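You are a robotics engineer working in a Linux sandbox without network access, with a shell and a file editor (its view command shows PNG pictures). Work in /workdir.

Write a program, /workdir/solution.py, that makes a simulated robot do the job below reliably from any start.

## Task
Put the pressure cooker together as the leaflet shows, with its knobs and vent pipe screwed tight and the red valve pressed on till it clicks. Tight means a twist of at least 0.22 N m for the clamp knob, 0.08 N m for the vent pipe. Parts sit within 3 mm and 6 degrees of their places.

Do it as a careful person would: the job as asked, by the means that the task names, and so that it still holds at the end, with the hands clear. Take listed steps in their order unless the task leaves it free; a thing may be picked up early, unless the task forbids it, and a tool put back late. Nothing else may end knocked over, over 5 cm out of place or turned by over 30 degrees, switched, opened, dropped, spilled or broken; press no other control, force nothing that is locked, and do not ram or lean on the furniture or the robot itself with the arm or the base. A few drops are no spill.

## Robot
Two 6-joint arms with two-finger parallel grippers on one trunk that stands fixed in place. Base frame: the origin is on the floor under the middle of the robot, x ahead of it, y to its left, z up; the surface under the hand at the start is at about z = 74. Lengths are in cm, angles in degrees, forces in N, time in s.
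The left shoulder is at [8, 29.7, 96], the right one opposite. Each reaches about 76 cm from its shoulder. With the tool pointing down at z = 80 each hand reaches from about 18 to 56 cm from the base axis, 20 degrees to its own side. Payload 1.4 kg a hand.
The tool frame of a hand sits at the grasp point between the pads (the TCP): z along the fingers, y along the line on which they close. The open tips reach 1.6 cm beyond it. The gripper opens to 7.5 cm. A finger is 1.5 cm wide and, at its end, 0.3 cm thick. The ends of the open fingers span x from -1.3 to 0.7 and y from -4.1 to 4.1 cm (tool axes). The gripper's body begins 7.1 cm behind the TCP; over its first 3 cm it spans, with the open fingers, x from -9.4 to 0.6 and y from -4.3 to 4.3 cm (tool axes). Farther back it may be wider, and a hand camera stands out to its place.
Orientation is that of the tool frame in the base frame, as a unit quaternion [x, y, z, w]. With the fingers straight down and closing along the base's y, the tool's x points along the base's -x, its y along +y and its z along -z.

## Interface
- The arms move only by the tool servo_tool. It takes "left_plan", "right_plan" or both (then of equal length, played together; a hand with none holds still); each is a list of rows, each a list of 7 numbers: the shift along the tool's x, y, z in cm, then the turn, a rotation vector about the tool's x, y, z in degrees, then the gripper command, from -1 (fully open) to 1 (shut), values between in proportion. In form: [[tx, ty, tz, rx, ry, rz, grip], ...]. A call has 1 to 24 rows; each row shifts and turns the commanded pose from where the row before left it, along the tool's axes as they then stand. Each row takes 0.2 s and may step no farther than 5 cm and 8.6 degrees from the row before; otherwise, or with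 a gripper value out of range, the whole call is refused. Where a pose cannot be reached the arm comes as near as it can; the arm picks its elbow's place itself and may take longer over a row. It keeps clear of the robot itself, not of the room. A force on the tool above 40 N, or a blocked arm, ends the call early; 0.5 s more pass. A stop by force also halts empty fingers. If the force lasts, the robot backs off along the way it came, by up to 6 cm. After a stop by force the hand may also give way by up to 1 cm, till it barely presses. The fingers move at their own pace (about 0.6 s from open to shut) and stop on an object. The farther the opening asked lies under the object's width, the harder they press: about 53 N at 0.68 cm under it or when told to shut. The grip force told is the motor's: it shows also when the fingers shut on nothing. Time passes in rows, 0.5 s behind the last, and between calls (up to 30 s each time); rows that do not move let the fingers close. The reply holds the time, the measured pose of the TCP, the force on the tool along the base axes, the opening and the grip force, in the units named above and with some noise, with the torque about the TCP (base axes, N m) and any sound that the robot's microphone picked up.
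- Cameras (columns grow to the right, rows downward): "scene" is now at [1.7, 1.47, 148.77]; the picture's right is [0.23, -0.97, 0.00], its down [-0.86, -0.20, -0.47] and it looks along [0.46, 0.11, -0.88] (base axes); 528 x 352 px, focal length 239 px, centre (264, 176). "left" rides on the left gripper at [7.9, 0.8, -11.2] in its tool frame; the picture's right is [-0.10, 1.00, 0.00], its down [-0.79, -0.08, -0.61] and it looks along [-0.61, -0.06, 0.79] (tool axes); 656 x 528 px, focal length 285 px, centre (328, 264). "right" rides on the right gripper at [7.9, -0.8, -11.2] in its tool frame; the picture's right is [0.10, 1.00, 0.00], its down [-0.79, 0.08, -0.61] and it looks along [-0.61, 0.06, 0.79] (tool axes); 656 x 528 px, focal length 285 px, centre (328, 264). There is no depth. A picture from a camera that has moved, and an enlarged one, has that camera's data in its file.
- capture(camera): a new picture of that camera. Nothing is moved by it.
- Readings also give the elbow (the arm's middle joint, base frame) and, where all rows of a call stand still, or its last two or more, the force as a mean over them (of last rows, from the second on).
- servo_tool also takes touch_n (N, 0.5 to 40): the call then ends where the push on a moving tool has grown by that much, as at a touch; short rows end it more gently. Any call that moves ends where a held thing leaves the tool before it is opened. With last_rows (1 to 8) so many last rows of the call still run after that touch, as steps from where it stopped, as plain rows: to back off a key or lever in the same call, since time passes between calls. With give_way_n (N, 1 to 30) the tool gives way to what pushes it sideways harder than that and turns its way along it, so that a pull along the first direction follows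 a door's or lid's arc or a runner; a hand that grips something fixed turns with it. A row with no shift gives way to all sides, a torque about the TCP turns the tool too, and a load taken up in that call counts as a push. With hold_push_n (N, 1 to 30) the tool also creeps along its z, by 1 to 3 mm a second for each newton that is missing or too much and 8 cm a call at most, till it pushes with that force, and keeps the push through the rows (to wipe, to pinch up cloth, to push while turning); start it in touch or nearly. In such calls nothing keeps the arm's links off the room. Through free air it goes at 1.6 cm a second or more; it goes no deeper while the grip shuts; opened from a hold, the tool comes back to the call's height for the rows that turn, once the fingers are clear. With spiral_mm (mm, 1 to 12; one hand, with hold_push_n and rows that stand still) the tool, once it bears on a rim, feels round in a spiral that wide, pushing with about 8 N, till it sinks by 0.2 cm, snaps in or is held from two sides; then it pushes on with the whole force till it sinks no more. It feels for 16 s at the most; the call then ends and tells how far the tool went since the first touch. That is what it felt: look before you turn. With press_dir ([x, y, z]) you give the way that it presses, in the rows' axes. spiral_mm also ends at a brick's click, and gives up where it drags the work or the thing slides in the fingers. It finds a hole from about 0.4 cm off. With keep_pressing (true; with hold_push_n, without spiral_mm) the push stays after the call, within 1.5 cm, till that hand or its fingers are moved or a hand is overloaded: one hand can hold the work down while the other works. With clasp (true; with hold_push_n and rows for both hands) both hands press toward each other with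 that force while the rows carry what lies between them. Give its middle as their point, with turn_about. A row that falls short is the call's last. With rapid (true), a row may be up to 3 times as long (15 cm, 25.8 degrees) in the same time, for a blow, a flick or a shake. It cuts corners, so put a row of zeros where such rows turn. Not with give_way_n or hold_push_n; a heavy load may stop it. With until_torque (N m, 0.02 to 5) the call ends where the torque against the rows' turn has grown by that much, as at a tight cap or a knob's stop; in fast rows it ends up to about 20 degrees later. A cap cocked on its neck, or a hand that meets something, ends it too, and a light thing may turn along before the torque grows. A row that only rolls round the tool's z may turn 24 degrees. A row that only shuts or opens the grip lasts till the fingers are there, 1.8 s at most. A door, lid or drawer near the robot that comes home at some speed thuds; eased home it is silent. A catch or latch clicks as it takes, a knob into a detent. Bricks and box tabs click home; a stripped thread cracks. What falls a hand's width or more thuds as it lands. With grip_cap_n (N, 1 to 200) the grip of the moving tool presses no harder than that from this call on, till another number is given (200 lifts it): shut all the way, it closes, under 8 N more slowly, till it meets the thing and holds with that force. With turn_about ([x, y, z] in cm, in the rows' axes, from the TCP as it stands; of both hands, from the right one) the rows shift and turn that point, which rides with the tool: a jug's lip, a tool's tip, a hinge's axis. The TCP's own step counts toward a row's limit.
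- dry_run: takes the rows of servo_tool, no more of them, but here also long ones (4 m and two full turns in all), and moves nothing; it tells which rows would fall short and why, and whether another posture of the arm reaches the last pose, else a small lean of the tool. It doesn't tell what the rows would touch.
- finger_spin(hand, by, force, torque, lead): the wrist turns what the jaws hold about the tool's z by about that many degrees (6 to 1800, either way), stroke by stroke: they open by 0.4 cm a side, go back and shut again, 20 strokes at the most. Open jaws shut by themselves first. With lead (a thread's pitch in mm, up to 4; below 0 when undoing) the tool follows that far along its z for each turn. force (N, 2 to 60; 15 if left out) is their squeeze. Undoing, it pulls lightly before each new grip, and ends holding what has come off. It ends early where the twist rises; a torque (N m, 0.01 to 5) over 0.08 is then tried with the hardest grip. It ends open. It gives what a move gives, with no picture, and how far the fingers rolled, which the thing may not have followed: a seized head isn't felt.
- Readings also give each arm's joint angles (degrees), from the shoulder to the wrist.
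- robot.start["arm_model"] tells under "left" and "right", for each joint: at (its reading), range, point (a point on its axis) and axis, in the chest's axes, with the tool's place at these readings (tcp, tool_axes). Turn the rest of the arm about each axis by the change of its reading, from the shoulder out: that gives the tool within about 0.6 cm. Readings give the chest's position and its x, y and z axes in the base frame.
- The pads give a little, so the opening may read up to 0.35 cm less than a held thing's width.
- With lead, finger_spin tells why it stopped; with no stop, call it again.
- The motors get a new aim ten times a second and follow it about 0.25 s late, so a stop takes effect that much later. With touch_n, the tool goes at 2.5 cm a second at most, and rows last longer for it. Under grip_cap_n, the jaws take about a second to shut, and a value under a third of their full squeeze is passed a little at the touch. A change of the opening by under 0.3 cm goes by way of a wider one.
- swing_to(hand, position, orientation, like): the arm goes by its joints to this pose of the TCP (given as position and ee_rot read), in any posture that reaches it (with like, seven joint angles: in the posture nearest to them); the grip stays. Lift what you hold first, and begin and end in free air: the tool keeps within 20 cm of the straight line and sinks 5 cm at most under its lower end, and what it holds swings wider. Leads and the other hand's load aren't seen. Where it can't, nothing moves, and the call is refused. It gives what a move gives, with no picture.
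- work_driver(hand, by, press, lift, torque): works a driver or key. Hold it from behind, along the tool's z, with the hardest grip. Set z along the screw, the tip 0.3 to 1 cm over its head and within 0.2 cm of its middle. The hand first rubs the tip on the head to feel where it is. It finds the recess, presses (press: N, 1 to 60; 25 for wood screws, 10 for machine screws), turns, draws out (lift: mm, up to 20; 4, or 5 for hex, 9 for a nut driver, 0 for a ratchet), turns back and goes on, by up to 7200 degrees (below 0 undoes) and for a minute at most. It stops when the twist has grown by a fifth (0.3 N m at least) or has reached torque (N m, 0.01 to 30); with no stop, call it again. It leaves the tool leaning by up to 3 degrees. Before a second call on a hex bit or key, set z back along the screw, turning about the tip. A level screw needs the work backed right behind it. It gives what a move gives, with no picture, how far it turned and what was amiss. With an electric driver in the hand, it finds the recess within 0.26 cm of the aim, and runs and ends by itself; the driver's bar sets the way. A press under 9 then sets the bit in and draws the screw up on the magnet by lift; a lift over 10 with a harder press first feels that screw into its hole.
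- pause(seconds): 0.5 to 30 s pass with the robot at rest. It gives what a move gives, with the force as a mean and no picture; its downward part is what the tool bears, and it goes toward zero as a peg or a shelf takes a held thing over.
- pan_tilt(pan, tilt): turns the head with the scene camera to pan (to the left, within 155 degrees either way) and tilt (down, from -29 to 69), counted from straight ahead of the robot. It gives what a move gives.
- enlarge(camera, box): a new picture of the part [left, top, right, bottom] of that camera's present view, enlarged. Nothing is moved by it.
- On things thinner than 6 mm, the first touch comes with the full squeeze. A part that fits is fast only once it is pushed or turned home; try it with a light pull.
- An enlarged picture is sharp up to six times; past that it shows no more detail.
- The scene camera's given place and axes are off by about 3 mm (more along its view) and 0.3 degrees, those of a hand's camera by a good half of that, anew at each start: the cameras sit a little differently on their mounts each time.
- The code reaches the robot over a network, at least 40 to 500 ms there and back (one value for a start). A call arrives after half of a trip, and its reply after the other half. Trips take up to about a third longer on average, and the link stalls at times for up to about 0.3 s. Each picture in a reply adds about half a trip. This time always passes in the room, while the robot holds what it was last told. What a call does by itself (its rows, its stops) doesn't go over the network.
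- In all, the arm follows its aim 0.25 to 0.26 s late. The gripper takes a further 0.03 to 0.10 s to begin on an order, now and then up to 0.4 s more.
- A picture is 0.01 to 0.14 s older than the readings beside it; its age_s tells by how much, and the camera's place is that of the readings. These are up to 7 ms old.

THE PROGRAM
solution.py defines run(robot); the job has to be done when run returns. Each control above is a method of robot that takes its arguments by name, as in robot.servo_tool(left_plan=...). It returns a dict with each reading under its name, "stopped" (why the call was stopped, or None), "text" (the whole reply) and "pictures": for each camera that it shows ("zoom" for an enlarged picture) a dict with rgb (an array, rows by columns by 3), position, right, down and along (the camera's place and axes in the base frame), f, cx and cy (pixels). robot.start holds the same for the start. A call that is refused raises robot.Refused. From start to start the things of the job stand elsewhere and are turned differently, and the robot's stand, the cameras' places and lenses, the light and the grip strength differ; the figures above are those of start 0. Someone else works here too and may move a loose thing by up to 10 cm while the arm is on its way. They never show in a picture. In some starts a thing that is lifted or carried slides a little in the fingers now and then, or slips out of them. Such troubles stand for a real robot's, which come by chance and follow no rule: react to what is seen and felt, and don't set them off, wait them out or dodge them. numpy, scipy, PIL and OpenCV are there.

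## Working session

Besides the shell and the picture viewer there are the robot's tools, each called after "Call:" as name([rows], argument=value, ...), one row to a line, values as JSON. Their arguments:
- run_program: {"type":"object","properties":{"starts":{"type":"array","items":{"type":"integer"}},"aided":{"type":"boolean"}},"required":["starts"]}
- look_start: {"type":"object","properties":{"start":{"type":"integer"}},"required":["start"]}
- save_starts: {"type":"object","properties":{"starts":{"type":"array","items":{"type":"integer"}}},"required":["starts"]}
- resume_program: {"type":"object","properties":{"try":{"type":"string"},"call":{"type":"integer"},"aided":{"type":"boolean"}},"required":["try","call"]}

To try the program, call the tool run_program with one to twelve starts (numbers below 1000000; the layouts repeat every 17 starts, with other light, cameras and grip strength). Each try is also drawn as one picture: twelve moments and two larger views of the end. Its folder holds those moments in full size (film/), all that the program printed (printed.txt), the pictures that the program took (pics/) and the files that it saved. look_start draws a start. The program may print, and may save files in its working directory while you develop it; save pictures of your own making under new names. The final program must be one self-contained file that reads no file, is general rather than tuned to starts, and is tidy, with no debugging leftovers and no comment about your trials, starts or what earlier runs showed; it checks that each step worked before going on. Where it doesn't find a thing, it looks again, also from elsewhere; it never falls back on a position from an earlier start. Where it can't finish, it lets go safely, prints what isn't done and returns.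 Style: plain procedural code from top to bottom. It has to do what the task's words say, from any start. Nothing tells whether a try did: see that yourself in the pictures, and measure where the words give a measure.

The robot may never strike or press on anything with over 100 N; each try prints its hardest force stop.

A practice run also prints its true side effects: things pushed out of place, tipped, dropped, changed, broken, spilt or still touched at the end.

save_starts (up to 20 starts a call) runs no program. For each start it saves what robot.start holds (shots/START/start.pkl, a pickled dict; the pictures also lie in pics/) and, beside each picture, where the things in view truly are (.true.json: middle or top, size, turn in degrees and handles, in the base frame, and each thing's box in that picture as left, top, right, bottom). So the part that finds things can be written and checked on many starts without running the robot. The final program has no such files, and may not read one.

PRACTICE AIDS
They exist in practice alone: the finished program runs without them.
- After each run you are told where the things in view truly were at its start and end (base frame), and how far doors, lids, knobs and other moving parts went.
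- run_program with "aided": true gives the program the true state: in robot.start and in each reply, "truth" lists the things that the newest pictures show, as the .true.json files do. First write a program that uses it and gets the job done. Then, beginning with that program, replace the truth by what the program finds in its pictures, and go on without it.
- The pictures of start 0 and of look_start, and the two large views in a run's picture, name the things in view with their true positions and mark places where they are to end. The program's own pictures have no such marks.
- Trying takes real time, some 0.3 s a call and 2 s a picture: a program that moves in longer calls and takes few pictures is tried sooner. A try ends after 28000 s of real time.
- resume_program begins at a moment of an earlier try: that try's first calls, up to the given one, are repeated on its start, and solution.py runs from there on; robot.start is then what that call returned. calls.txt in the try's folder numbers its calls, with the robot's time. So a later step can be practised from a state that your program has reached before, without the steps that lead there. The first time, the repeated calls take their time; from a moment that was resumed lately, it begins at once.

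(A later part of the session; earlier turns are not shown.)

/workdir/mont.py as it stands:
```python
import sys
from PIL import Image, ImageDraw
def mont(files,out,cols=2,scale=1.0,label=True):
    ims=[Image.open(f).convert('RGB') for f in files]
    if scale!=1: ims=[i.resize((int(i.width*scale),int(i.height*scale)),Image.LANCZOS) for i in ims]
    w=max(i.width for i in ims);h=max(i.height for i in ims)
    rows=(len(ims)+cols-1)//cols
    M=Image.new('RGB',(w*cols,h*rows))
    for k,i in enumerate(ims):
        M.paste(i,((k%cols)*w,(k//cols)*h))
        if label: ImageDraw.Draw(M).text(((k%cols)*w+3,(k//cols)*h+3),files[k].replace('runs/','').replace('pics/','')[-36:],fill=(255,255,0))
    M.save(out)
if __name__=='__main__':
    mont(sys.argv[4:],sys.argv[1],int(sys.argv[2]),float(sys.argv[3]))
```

Call:
run_program(starts=[4,2], aided=true)

```text
start 4: the program ran to its end; ended at 199 s after 180 calls; force stops 0; side effects: cooker knob is still touched; picture: runs/011_start4/film.png
truly, at the start (base frame, cm): pressure cooker pot middle [51.5, 5.1, 81.5], turned -90.0 degrees; steamer basket middle [40.5, -16.9, 79.1], turned -90.0 degrees; sealing ring middle [57.0, -28.9, 76.4], turned -90.0 degrees; pressure cooker lid middle [56.0, 33.6, 77.9], turned -90.0 degrees; pressure weight middle [30.7, 20.6, 75.4], turned -55.0 degrees; clamp knob middle [35.8, 43.3, 76.5], turned -54.0 degrees; clamp knob middle [33.3, 37.7, 76.5], turned -52.0 degrees; vent pipe middle [31.0, 30.3, 76.0], turned -118.0 degrees; safety valve middle [30.1, 1.2, 75.0], turned -110.0 degrees; draining board middle [49.5, 3.1, 75.0], turned -90.0 degrees
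truly, at the end (base frame, cm): pressure cooker pot middle [48.4, 6.2, 81.5], turned -91.0 degrees; sealing ring middle [48.5, 6.2, 85.1], turned -113.0 degrees; pressure cooker lid middle [48.5, 6.3, 87.6], turned -91.0 degrees; pressure weight middle [30.7, 20.6, 75.4], turned -55.0 degrees; clamp knob middle [48.5, 16.6, 89.8], turned -92.0 degrees; clamp knob middle [33.3, 37.7, 76.5], turned -52.0 degrees; vent pipe middle [31.0, 30.3, 76.0], turned -118.0 degrees; draining board middle [49.5, 3.1, 75.0], turned -90.0 degrees; cooker leaflet middle [80.3, 1.0, 87.3], turned -87.0 degrees
 TRUTH lid [48.5, 6.3, 87.6] yaw -91.0 tilt 0 | mine [48.48  6.26 87.68] -90.7 0.4
[134 160s] === CHECKPOINT lid
[134 160s] plan knob 0.73 yaw 22 lean 15 to yaw -16
[135 163s] travel [35.5  43.18 82.84] via 0 lack 0.0
[138 167s] look OK 2 hand [0.11 0.01 0.19] [-0.72 -0.02  0.1 ] knob:0.82/278(0.21) knob:0.80/192 board:0.83/197
[143 171s] look OK 2 hand [ 0.06 -0.16  0.05] [-0.35 -0.21 -0.25] knob:0.80/290 knob:0.79/202 vent:0.83/37 board:0.82/182
[145 173s] look OK 2 hand [-0.01 -0.08  0.04] [ 0.02  0.06 -0.06] knob:0.85/75 knob:0.84/107 board:0.84/86
[146 174s]   TRUTH knob [35.8, 43.3, 76.5] yaw -54.0 tilt 0 | mine [35.91 43.39 76.36] -90.0 0.2
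[146 174s]   TRUTH knob [33.3, 37.7, 76.5] yaw -52.0 tilt 0 | mine [33.3 37.7 76.5] -90.0 0.0
[148 176s] picked knob gap 3.4
[149 176s] look OK 2 hand [ 0.   -0.01  0.02] [-0.03  0.11 -0.06] knob:0.86/51(0.19) knob:0.85/96 board:0.85/82
[149 176s] hold [-0.45 -0.01  2.61] lean 15.524157466648376
[149 176s] travel [48.12 16.88 92.02] via 94 lack 0.0
[153 180s] look OK 2 hand [-0.03  0.    0.1 ] [-0.09 -0.24 -0.06] pot:0.82/544 ring:0.07/135 lid:0.77/1113 knob:0.83/213(0.17) board:0.84/168
[153 180s] line_up knob 2.4 miss [-0.01 -0.24  1.62] [ 0.37  0.03 -0.  ]
[159 185s] look OK 2 hand [0.   0.01 0.01] [ 0.13 -0.09  0.01] pot:0.83/552 ring:0.10/146 lid:0.78/1033 knob:0.84/209 board:0.83/153
[159 185s] line_up knob 2.4 miss [ 0.06  0.14 -0.06] [ 0.08 -0.01  0.  ]
[164 188s] look OK 2 hand [0.01 0.06 0.01] [ 0.03 -0.03  0.08] pot:0.84/557 ring:0.10/145 lid:0.78/1035 knob:0.83/210 board:0.83/154
[164 188s] line_up knob 2.4 miss [ 0.05  0.14 -0.07] [0.06 0.09 0.  ]
[168 190s] look OK 2 hand [0.03 0.07 0.  ] [ 0.01 -0.01  0.08] pot:0.83/553 ring:0.09/145 lid:0.78/1030 knob:0.83/211 board:0.83/154
[168 190s] line_up knob 2.4 miss [ 0.06  0.13 -0.06] [0.04 0.06 0.  ]
[173 193s] look OK 2 hand [0.04 0.09 0.02] [ 0.01 -0.06  0.09] pot:0.83/551 ring:0.09/143 lid:0.77/1034 knob:0.83/212(0.10) board:0.83/156
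[173 193s] line_up knob 2.4 miss [ 0.18  0.06 -0.02] [-0.05 -0.14 -0.  ]
[180 198s] look OK 2 hand [-0.    0.01 -0.04] [-0.   -0.02  0.07] pot:0.83/549 ring:0.09/144 lid:0.78/1041 knob:0.83/209 board:0.83/153
[180 198s]   TRUTH pot [48.4, 6.2, 81.5] yaw -91.0 tilt 0 | mine [48.37  6.22 81.51] -90.6 0.0
[180 198s]   TRUTH knob [48.5, 16.6, 89.8] yaw -92.0 tilt 1 | mine [48.58 16.55 89.76] -128.4 0.1
[180 198s]   TRUTH knob [33.3, 37.7, 76.5] yaw -52.0 tilt 0 | mine [33.3 37.7 76.5] -90.0 0.0
[180 198s] === CHECKPOINT knob

start 2: the program ran to its end; ended at 172 s after 150 calls; force stops 0; side effects: cooker knob is still touched; picture: runs/011_start2/film.png
truly, at the start (base frame, cm): pressure cooker pot middle [55.0, 1.6, 81.5], turned -90.0 degrees; steamer basket middle [44.0, -20.4, 79.1], turned -90.0 degrees; sealing ring middle [60.5, -32.4, 76.4], turned -90.0 degrees; pressure cooker lid middle [59.5, 30.1, 77.9], turned -90.0 degrees; pressure weight middle [38.3, 36.4, 76.6], turned -122.0 degrees; clamp knob middle [40.0, 43.3, 76.5], turned 18.0 degrees; clamp knob middle [36.3, 21.4, 76.5], turned 50.0 degrees; vent pipe middle [39.4, 15.5, 77.2], turned -22.0 degrees; safety valve middle [37.5, 11.6, 76.1], turned 140.0 degrees; draining board middle [53.0, -0.4, 75.0], turned -90.0 degrees
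truly, at the end (base frame, cm): pressure cooker pot middle [49.0, 5.9, 81.5], turned -91.0 degrees; sealing ring middle [49.1, 5.9, 85.1], turned -67.0 degrees; pressure cooker lid middle [49.0, 6.0, 87.6], turned -91.0 degrees; pressure weight middle [38.3, 36.4, 76.6], turned -122.0 degrees; clamp knob middle [48.9, 16.5, 89.8], turned -22.0 degrees; clamp knob middle [36.3, 21.4, 76.5], turned 50.0 degrees; vent pipe middle [39.4, 15.5, 77.2], turned -22.0 degrees; safety valve middle [37.5, 11.6, 76.1], turned 140.0 degrees; draining board middle [53.0, -0.4, 75.0], turned -90.0 degrees; cooker leaflet middle [84.2, -4.5, 87.3], turned -90.0 degrees
t [49.0, 5.9, 81.5] yaw -91.0 tilt 0 | mine [48.96  5.9  81.51] -90.5 0.0
[120 141s]   TRUTH lid [49.0, 5.9, 90.7] yaw -90.0 tilt 0 | mine [49.01  5.98 90.66] -90.5 0.1
[121 144s] lowered to -0.07204922222976506 [-0.1  0.1  0.4]
[123 144s] look OK 8 hand [0.04 0.03 0.04] [-0.    0.01  0.04] pot:0.84/270 ring:0.00/30 lid:0.75/599 board:0.84/186
[123 144s]   TRUTH pot [49.0, 5.9, 81.5] yaw -91.0 tilt 0 | mine [48.96  5.89 81.51] -90.5 0.0
[123 144s]   TRUTH lid [49.0, 6.0, 87.7] yaw -91.0 tilt 0 | mine [48.99  5.97 87.63] -90.7 0.1
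[127 149s] look OK 2 hand [-0.   -0.07  0.02] [-0.08 -0.1  -0.1 ] pot:0.81/218 ring:0.00/30 lid:0.74/621 board:0.84/208
[127 149s]   TRUTH pot [49.0, 5.9, 81.5] yaw -91.0 tilt 0 | mine [48.97  5.91 81.51] -90.6 0.0
[127 149s]   TRUTH lid [49.0, 6.0, 87.6] yaw -91.0 tilt 0 | mine [49.02  5.98 87.61] -90.6 0.2
[127 149s] === CHECKPOINT lid
[127 149s] plan knob 0.73 yaw 22 lean 15 to yaw -16
[128 152s] travel [39.7  43.18 82.84] via 88 lack 0.0
[131 156s] look OK 2 hand [-0.04  0.1   0.26] [-0.52  0.03  0.15] weight:0.79/173 knob:0.78/279(0.14) board:0.83/131
[134 158s] look OK 2 hand [ 0.02 -0.08 -0.05] [-0.48  0.12 -0.15] weight:0.78/145 knob:0.77/291 board:0.83/125
[137 161s] look OK 2 hand [-0.07  0.1   0.03] [-0.27 -0.03  0.  ] weight:0.76/133 knob:0.82/75 board:0.85/65
[138 162s]   TRUTH knob [40.0, 43.3, 76.5] yaw 18.0 tilt 0 | mine [40.05 43.47 76.44] -90.0 0.3
[138 162s]   TRUTH knob [36.3, 21.4, 76.5] yaw 50.0 tilt 0 | mine [36.3 21.4 76.5] -90.0 0.0
[140 165s] picked knob gap 3.46
[141 165s] look OK 2 hand [-0.02  0.    0.01] [-0.19  0.22 -0.07] weight:0.78/124 knob:0.82/62(0.24) board:0.86/69
[141 165s] hold [-0.5   0.06  2.51] lean 15.484395317296418
[141 165s] travel [48.72 16.66 91.92] via 94 lack 0.0
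[145 168s] look OK 2 hand [ 0.02 -0.06  0.01] [-0.01 -0.41 -0.09] pot:0.79/553 ring:0.03/85 lid:0.78/1150 knob:0.80/230 board:0.86/182
[145 168s] line_up knob 2.4 miss [ 0.07 -0.15  1.07] [ 0.73 -0.57  0.  ]
[150 172s] look OK 2 hand [ 0.03  0.02 -0.02] [ 0.08 -0.08  0.04] pot:0.81/556 ring:0.16/101 lid:0.78/1104 knob:0.81/231 board:0.83/156
[150 172s] line_up knob 2.4 miss [ 0.    0.11 -0.06] [0.66 0.22 0.  ]
[150 172s]   TRUTH pot [49.0, 5.9, 81.5] yaw -91.0 tilt 0 | mine [48.95  5.91 81.51] -90.5 0.0
[150 172s]   TRUTH knob [48.9, 16.5, 89.8] yaw -22.0 tilt 0 | mine [49.05 16.41 89.65] -128.0 0.7
[150 172s]   TRUTH knob [36.3, 21.4, 76.5] yaw 50.0 tilt 0 | mine [36.3 21.4 76.5] -90.0 0.0
[150 172s] === CHECKPOINT knob
```

```bash
cd /workdir && grep -E "plan|lowered|TRUTH (ring|basket)|picked|hold" runs/011_start{4,2}/printed.txt | cut -c18-170; python3 mont.py /tmp/m.png 1 0.9 runs/011_start2/looks/01{34,50}_left.jpg runs/011_start4/looks/0180_left.jpg
```

```text
rinted.txt:[20 34s] plan basket 0.8 yaw 22 lean 35 to yaw 37
rinted.txt:[30 47s]   TRUTH basket [40.5, -16.9, 79.1] yaw -90.0 tilt 0 | mine [ 40.54 -16.87  79.09] -90.0 0.0
rinted.txt:[32 50s] picked basket gap 2.08
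rinted.txt:[33 50s] hold [-0.51 -0.05  7.59] lean 35.35279662070056
rinted.txt:[52 68s]   TRUTH basket [48.2, 6.2, 81.6] yaw -75.0 tilt 0 | mine [48.28  6.16 81.61] -75.9 0.4
rinted.txt:[53 71s] lowered to 0.029745731252148744 [0.  0.2 1.4]
rinted.txt:[55 71s]   TRUTH basket [48.6, 6.4, 79.6] yaw -75.0 tilt 0 | mine [48.61  6.41 79.64] -75.8 0.5
rinted.txt:[59 74s]   TRUTH basket [48.6, 6.4, 79.6] yaw -75.0 tilt 0 | mine [48.66  6.46 79.59] -75.8 0.7
rinted.txt:[59 74s] plan ring 0.51 yaw 0 lean 15 to yaw -23
rinted.txt:[68 89s]   TRUTH ring [57.0, -28.9, 76.4] yaw -90.0 tilt 0 | mine [ 57.05 -28.94  76.4 ] -90.0 0.0
rinted.txt:[70 91s] picked ring gap 0.78
rinted.txt:[71 91s] hold [-0.37 -8.12  1.86] lean 14.656949250297629
rinted.txt:[94 111s]   TRUTH ring [48.7, 6.2, 86.3] yaw -113.0 tilt 1 | mine [48.41  6.11 86.43] -112.3 0.2
rinted.txt:[95 113s] lowered to 0.33818830341992623 [1.5 0.3 0.6]
rinted.txt:[97 113s]   TRUTH ring [48.5, 6.3, 85.4] yaw -113.0 tilt 1 | mine [48.32  6.18 85.44] -112.3 0.7
rinted.txt:[101 117s]   TRUTH ring [48.5, 6.3, 85.2] yaw -113.0 tilt 0 | mine [48.16  6.19 85.37] -112.3 0.7
rinted.txt:[103 124s] plan lid 0.89 yaw -15 lean 20 to yaw -16
rinted.txt:[118 142s] picked lid gap 3.09
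rinted.txt:[119 142s] hold [-0.24  0.22  5.56] lean 20.297791845944715
rinted.txt:[128 156s] lowered to 0.2066532632126865 [-0.6  0.4 -4.1]
rinted.txt:[134 160s] plan knob 0.73 yaw 22 lean 15 to yaw -16
rinted.txt:[148 176s] picked knob gap 3.4
rinted.txt:[149 176s] hold [-0.45 -0.01  2.61] lean 15.524157466648376
rinted.txt:[20 34s] plan basket 0.8 yaw 15 lean 35 to yaw 37
rinted.txt:[29 47s]   TRUTH basket [44.0, -20.4, 79.1] yaw -90.0 tilt 0 | mine [ 44.06 -20.38  79.08] -90.0 0.0
rinted.txt:[31 49s] picked basket gap 2.05
rinted.txt:[32 49s] hold [-0.41 -0.04  7.45] lean 35.209646133506084
rinted.txt:[57 70s]   TRUTH basket [49.0, 5.9, 81.5] yaw -68.0 tilt 0 | mine [49.04  5.91 81.45] -68.0 0.3
rinted.txt:[58 73s] lowered to 0.09897578777929539 [ 0.1 -0.8  4.7]
rinted.txt:[60 73s]   TRUTH basket [49.0, 6.0, 79.6] yaw -68.0 tilt 0 | mine [49.06  6.07 79.59] -67.8 0.6
rinted.txt:[64 77s]   TRUTH basket [49.0, 6.0, 79.6] yaw -68.0 tilt 0 | mine [49.09  6.11 79.56] -67.9 0.4
rinted.txt:[64 77s] plan ring 0.47 yaw 0 lean 25 to yaw 22
rinted.txt:[77 93s]   TRUTH ring [60.5, -32.4, 76.4] yaw -90.0 tilt 0 | mine [ 60.57 -32.38  76.41] -90.0 0.0
rinted.txt:[79 95s] picked ring gap 0.78
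rinted.txt:[80 95s] hold [-0.31 -8.18  1.56] lean 24.489162552634582
rinted.txt:[86 103s]   TRUTH ring [49.0, 5.9, 86.3] yaw -67.0 tilt 1 | mine [48.98  5.88 86.22] -67.5 0.6
rinted.txt:[87 106s] lowered to 0.546876955591344 [1.6 0.8 2.4]
rinted.txt:[89 106s]   TRUTH ring [49.1, 5.9, 85.7] yaw -67.0 tilt 1 | mine [49.13  5.95 85.58] -67.8 0.4
rinted.txt:[93 109s]   TRUTH ring [49.1, 5.9, 85.1] yaw -67.0 tilt 0 | mine [49.    5.89 85.11] -67.8 0.1
rinted.txt:[95 116s] plan lid 0.85 yaw -15 lean 25 to yaw -16
rinted.txt:[107 131s] picked lid gap 3.09
rinted.txt:[108 131s] hold [-0.33  0.34  5.36] lean 25.220210101091794
rinted.txt:[121 144s] lowered to -0.07204922222976506 [-0.1  0.1  0.4]
rinted.txt:[127 149s] plan knob 0.73 yaw 22 lean 15 to yaw -16
rinted.txt:[140 165s] picked knob gap 3.46
rinted.txt:[141 165s] hold [-0.5   0.06  2.51] lean 15.484395317296418
```

View /tmp/m.png

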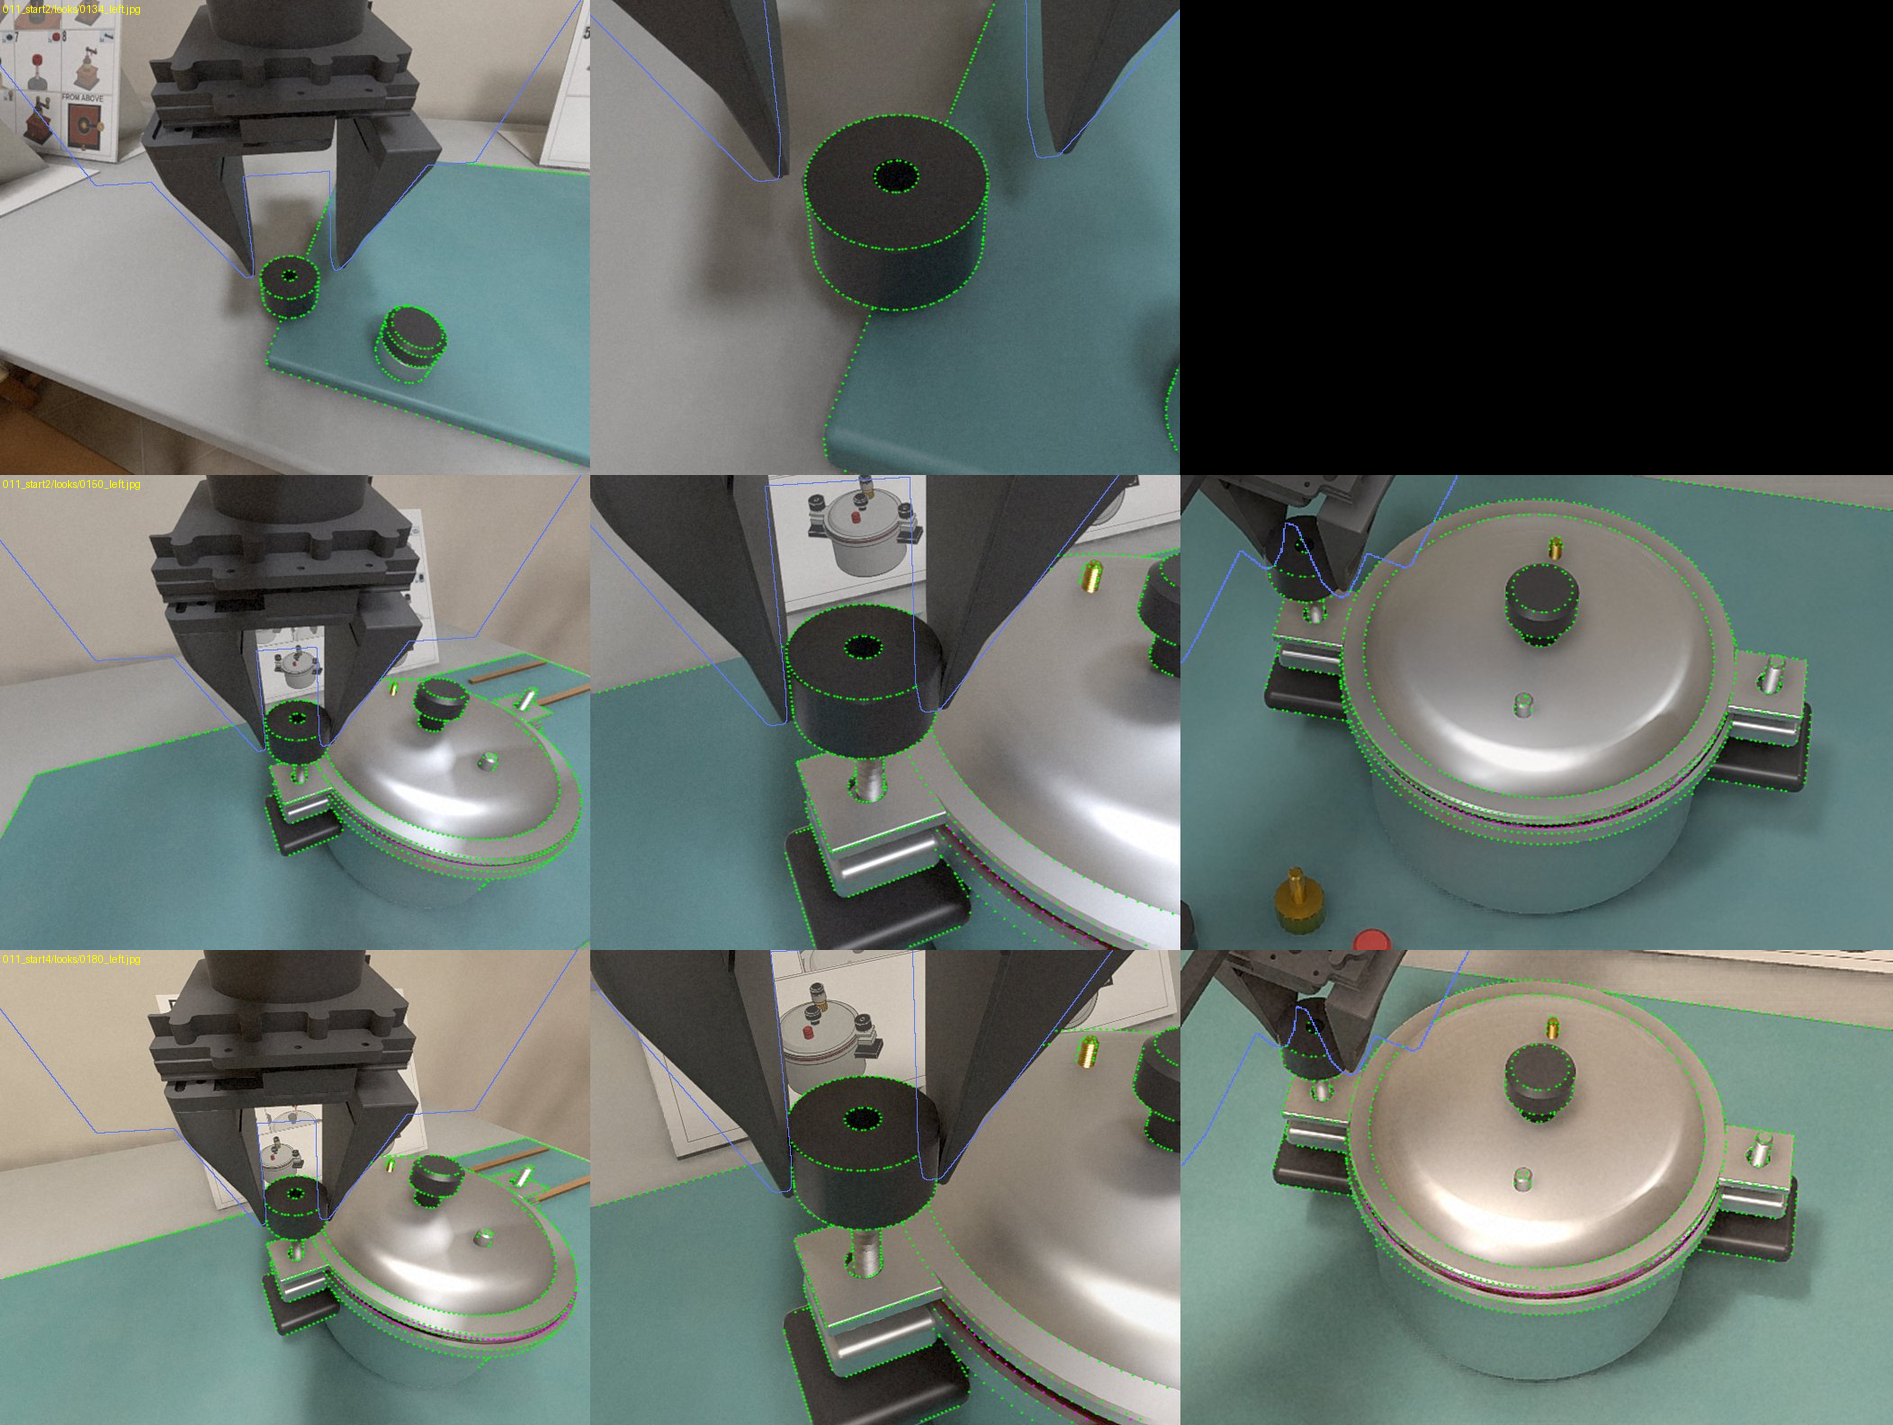

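```bash
cd /workdir && wc -l src/*.py && cat src/a_geom.py src/b_models.py
```

```text
  107 src/a_geom.py
  142 src/b_models.py
  224 src/c_vision.py
  231 src/d_arm.py
   87 src/dv.py
  162 src/e_look.py
   42 src/exp_base.py
  168 src/f_hand.py
   53 src/h_steps.py
   36 src/kin0.py
   28 src/models_dev.py
   82 src/y_dev.py
    1 src/z_main.py
 1363 total
"""Assembles the pressure cooker: basket, ring, lid, clamp knobs, vent pipe, valve, weight.

Lengths are in cm and angles in degrees unless a name says otherwise.  Poses are 4x4 matrices.
Things are found by fitting the edges of simple solid models to the camera pictures.
"""
from functools import lru_cache
from types import SimpleNamespace

import cv2
import numpy as np
from scipy.spatial.transform import Rotation

UP = np.array([0.0, 0.0, 1.0])


# ---------------------------------------------------------------- geometry

def unit(v):
    v = np.asarray(v, float)
    return v / (np.linalg.norm(v, axis=-1, keepdims=True) + 1e-12)


def norm(v):
    return float(np.linalg.norm(v))


def wrap(angle, period=360):
    return (angle + period / 2) % period - period / 2


def heading(v):
    return float(np.degrees(np.arctan2(v[1], v[0])))


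def toward(angle):
    return np.array([np.cos(np.radians(angle)), np.sin(np.radians(angle)), 0.0])


def angle_between(a, b):
    return float(np.degrees(np.arccos(np.clip(unit(a) @ unit(b), -1, 1))))


def rot(vector):
    """Rotation matrix of a rotation vector in degrees."""
    return cv2.Rodrigues(np.radians(np.asarray(vector, float)))[0]


def rotvec(matrix):
    return Rotation.from_matrix(matrix[:3, :3]).as_rotvec(degrees=True)


def turn_onto(a, b):
    """The shortest rotation vector that takes direction a to direction b."""
    axis = np.cross(a, b)
    return unit(axis if norm(axis) > 1e-9 else [1, 0, 0]) * angle_between(a, b)


def pose(position=(0, 0, 0), rotation=None):
    T = np.eye(4)
    T[:3, 3] = position
    if rotation is not None:
        T[:3, :3] = rotation
    return T


def level_pose(position, yaw=0.0):
    return pose(position, rot([0, 0, yaw]))


def tool_pose(position, yaw, lean):
    """Fingers down and closing level, leaning by `lean` so that they point out towards `yaw`."""
    return pose(position, rot([0, 0, yaw]) @ rot([0, -lean, 0]) @ np.diag([-1.0, 1.0, -1.0]))


def inv(T):
    return pose(-T[:3, :3].T @ T[:3, 3], T[:3, :3].T)


def apply(T, points):
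    return np.asarray(points, float) @ T[:3, :3].T + T[:3, 3]


def shifted(T, shift):
    return pose(T[:3, 3] + shift, T[:3, :3])


def turned(T, vector, about=None):
    about = T[:3, 3] if about is None else np.asarray(about, float)
    R = rot(vector)
    return pose(about + R @ (T[:3, 3] - about), R @ T[:3, :3])


def twisted(T, twist):
    """A pose shifted by the first three numbers and turned by the last three (radians)."""
    return shifted(turned(T, np.degrees(twist[3:])), twist[:3])


def twist_between(A, B):
    return np.r_[B[:3, 3] - A[:3, 3], np.radians(rotvec(B @ inv(A)))]


def blend(A, B, t):
    return twisted(A, t * twist_between(A, B))


def lean_of(T):
    return angle_between(T[:3, 2], UP)


# ---------------------------------------------------------------- models of the things

TABLE_Z, BOARD_Z, SLAT_Z = 74.0, 75.2, 76.0
BOARD_HALF = np.array([17.0, 44.0])
TABLE_MARGIN = 4.0                      # the table's front edge lies this far before the board's
STUD_Y, STUD_TOP = 10.4, 12.6           # in the pot's frame: origin under its middle, studs on y
BASKET_SEAT, RING_SEAT, LID_SEAT = 0.3, 9.5, 9.7
PIN_X, PIN_TOP, DOME_Z, LUG_TOP = 4.5, 3.4, 2.35, 1.1    # in the lid's frame: brass stud on +x
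RING_RADIUS = 8.2
SIDES = (-1, 1)


def make_shape(profiles=(), circles=(), walls=(), lines=(), blocks=(), plates=()):
    """A solid of turned profiles (x, y, [(r, z)...]) and boxes (middle, half size, rounding).

    Circles (x, y, r, z), the contours of walls (x, y, r, low, high) and of blocks, and lines are
    the edges looked for in pictures.  Plates only hide and stand in the way.
    """
    cones = [(x, y, r0, z0, r1, z1 + 0.004 * (z1 == z0)) for x, y, profile in profiles
             for (r0, z0), (r1, z1) in zip(profile, profile[1:])]
    blocks, plates = ([(np.array(m, float), np.array(h, float), r) for m, h, r in boxes]
                      for boxes in (blocks, plates))
    skin = [middle + half * np.array(corner) - half
            for middle, half, _ in blocks + plates for corner in np.ndindex(3, 3, 3)]
    skin += [(x + r * np.cos(a), y + r * np.sin(a), z) for x, y, profile in profiles
             for r, z in profile for a in np.linspace(0, 2 * np.pi, 7 + int(3 * r))[1:]]
    return SimpleNamespace(cones=np.array(cones, float).reshape(-1, 6), circles=list(circles),
                           walls=list(walls), lines=list(lines), blocks=blocks, plates=plates,
                           skin=np.array(skin), size=np.linalg.norm(skin, axis=1).max(),
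                           middle=(np.min(skin, 0) + np.max(skin, 0))[2] / 2 * UP)


def round_shape(profile, circles, walls=()):
    return make_shape([(0, 0, profile)], [(0, 0, *c) for c in circles], [(0, 0, *w) for w in walls])


SHAPES = {
    "board": make_shape(blocks=[((0, 0, -0.6), (*BOARD_HALF, 0.6), 0.2)]),
    "pot": make_shape(
        profiles=[(0, 0, [(0, 0), (8, 0), (8, 9), (9.1, 9), (9.1, 9.9), (8.9, 9.9), (8.7, 9.5),
                          (7.7, 9.5), (7.7, 0.3), (0, 0.3)])]
        + [(0, s * STUD_Y, [(0.38, 9.5), (0.38, 12.5), (0.29, 12.6), (0, 12.6)]) for s in SIDES],
        circles=[(0, 0, 9.1, 9.9), (0, 0, 7.7, 9.51), (0, 0, 9.1, 9)]
        + [(0, s * STUD_Y, 0.29, 12.6) for s in SIDES],
        walls=[(0, 0, 9.1, 9, 9.9), (0, 0, 8, 1, 9)]
        + [(0, s * STUD_Y, 0.38, 9.5, 12.45) for s in SIDES],
        blocks=[((0, s * 10.4, 8.92), (1.6, 1.6, 0.57), 0.25) for s in SIDES]
        + [((0, s * 10.35, 6.22), (2.33, 2.43, 0.6), 0.45) for s in SIDES]),
    "lid": make_shape(
        profiles=[(0, 0, [(0, 0), (7.4, 0), (7.4, 0.62), (8.9, 0.62), (8.9, 1.1), (7.9, 1.1),
                          (6.8, 1.9), (5, 2.32), (0.84, 2.4), (0.84, 3.5), (1.54, 3.96),
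                          (1.54, 5.2), (1.3, 5.5), (0, 5.5)])]
        + [(s * PIN_X, 0, [(0.3, 2.3), (0.3, 3.3), (0.2, 3.4), (0, 3.4)]) for s in SIDES],
        circles=[(0, 0, 8.88, 1.11), (0, 0, 8.9, 0.64), (0, 0, 7.9, 1.12), (0, 0, 1.54, 3.96),
                 (0, 0, 1.3, 5.5), (0, 0, 0.84, 2.42)]
        + [(s * PIN_X, 0, 0.22, PIN_TOP) for s in SIDES]
        + [(0, s * STUD_Y, 0.52, LUG_TOP) for s in SIDES],
        walls=[(0, 0, 1.54, 3.96, 5.2), (0, 0, 0.84, 2.4, 3.5),
               (PIN_X, 0, 0.29, 2.4, 3.3), (-PIN_X, 0, 0.35, 2.4, 3.2)],
        lines=[((-1.6, 12 * s, LUG_TOP), (1.6, 12 * s, LUG_TOP)) for s in SIDES]
        + [((1.6 * t, 9 * s, LUG_TOP), (1.6 * t, 12 * s, LUG_TOP)) for s in SIDES for t in SIDES],
        plates=[((0, s * 10.3, 0.85), (1.6, 1.7, 0.25), 0) for s in SIDES]),
    "basket": round_shape(
        [(0, 0), (7.2, 0), (7.2, 4.8), (7, 4.8), (7, 0.3), (0.35, 0.3), (0.35, 6), (1.1, 6),
         (1.1, 7.6), (0.9, 7.8), (0, 7.8)],
        [(7.2, 4.8), (7, 4.8), (1.1, 6), (0.9, 7.8)], [(1.1, 6, 7.6)]),
    "ring": round_shape(
        [(8.6, 0), (8.6, 0.8), (7.72, 0.8), (7.72, 0), (8.6, 0)],
        [(8.6, 0.8), (7.72, 0.8), (8.6, 0), (7.72, 0)]),
    "knob": round_shape(
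        [(0, 0), (1, 0), (1, 0.8), (1.76, 0.8), (1.76, 2.6), (0, 2.6)],
        [(0.5, 0), (1, 0), (1.76, 0.8), (1.76, 2.6), (0.42, 2.6)], [(1, 0, 0.8), (1.76, 0.8, 2.6)]),
    "vent": round_shape(
        [(0, 0), (1.14, 0), (1.14, 1.6), (0.35, 1.6), (0.35, 3.9), (0.25, 4), (0, 4)],
        [(0.4, 0), (1.14, 0), (1.14, 1.6), (0.35, 1.61), (0.25, 4)],
        [(1.14, 0, 1.6), (0.35, 1.6, 3.9)]),
    "valve": round_shape(
        [(0, 0), (0.9, 0), (0.9, 1.7), (0.7, 1.9), (0, 1.9)],
        [(0.45, 0), (0.9, 0), (0.9, 1), (0.9, 1.7), (0.7, 1.9)], [(0.9, 0, 1.7)]),
    "weight": round_shape(
        [(0, 0), (1.4, 0), (1.4, 2.65), (1.15, 2.9), (0, 2.9)],
        [(0.45, 0), (1.4, 0), (1.4, 1.7), (1.4, 2.65), (1.15, 2.9)], [(1.4, 0, 2.65)]),
}

# Colours, as weights of the logarithms of red, green and blue and the least sum of these.
TINTS = dict(board=((-1, 1, 0), 0.12), ring=((1, -1, 0), 0.42), valve=((1, -1, 0), 0.42),
             vent=((0.5, 0.5, -1), 0.35))

# Where a thing is gripped: the width between the fingers and the height above its foot.
GRIP_WIDTH = dict(pot=1.4, basket=2.2, ring=0.8, lid=3.1, knob=3.5, vent=2.25, valve=1.8, weight=2.75)
GRIP_HEIGHT = dict(pot=9.5, basket=7.0, ring=1.0, lid=4.9, knob=2.0, vent=1.45, valve=1.4, weight=1.9)

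# The hand, in the tool frame: the middle of the pads, and the corners of a shut finger.
PAD = np.array([-0.15, 0.0, 0.7])
FINGER = np.array([(0.4, 0, 1.6), (-0.4, 0, 1.6), (0.4, 0.3, 1.6), (-0.4, 0.3, 1.6),
                   (0.65, 0, 0), (-1.2, 0, 0), (0.65, 0.6, 0), (-1.2, 0.6, 0),
                   (0.7, 0, -5.7), (-5.5, 0, -5.7), (0.7, 2.3, -5.7), (-5.5, 2.3, -5.7)])
FULL_GAP = 7.5


class Thing:
    """A thing in the room: `doubt` is how far it may be from `pose`, `on` what it is mounted on."""

    def __init__(self, kind, where, doubt=0.08):
        self.kind, self.shape, self.pose, self.doubt = kind, SHAPES[kind], where, doubt
        self.on, self.score, self.seen = None, 0.0, 0


def finger_corners(gap, side):
    return (FINGER + [0, gap / 2, 0]) * [1, side, 1]


@lru_cache(maxsize=64)
def hand_balls(gap):
    """The hand with its camera as rows of (x, y, z, radius) in the tool frame."""
    balls = [(8.6, 0, -12.2, 3.2), (4, 0, -12.5, 1.2), (-4.4, 0, -12, 4), (-4.4, 0, -17, 4)]
    balls += [(x, y, -8, 1.8) for x in (-1, -4.4, -7.8) for y in np.linspace(-1, 1, 4) * (gap / 2 + 1)]
    for side in SIDES:
        corners = finger_corners(gap, side)
        for first, steps in ((0, 3), (4, 6)):
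            for t in np.arange(steps + 1) / steps:
                balls += [(*p, 0) for p in (1 - t) * corners[first:first + 4]
                          + t * corners[first + 4:first + 8]]
    return np.array(balls, float)


def distance_to(thing, points):
    """Distances from points in the room to a thing's surface."""
    local = apply(inv(thing.pose), points)
    nearest = np.full(len(local), 99.0)
    if len(thing.shape.cones):
        x, y, r0, z0, r1, z1 = thing.shape.cones.T
        r, z = np.hypot(local[:, :1] - x, local[:, 1:2] - y) - r0, local[:, 2:] - z0
        t = np.clip((r * (r1 - r0) + z * (z1 - z0)) / ((r1 - r0) ** 2 + (z1 - z0) ** 2), 0, 1)
        nearest = np.hypot(r - t * (r1 - r0), z - t * (z1 - z0)).min(1)
    for middle, half, _ in thing.shape.blocks + thing.shape.plates:
        beyond = np.abs(local - middle) - half
        nearest = np.minimum(nearest, np.linalg.norm(np.maximum(beyond, 0), axis=1)
                             + np.minimum(beyond.max(1), 0))
    return nearest
```

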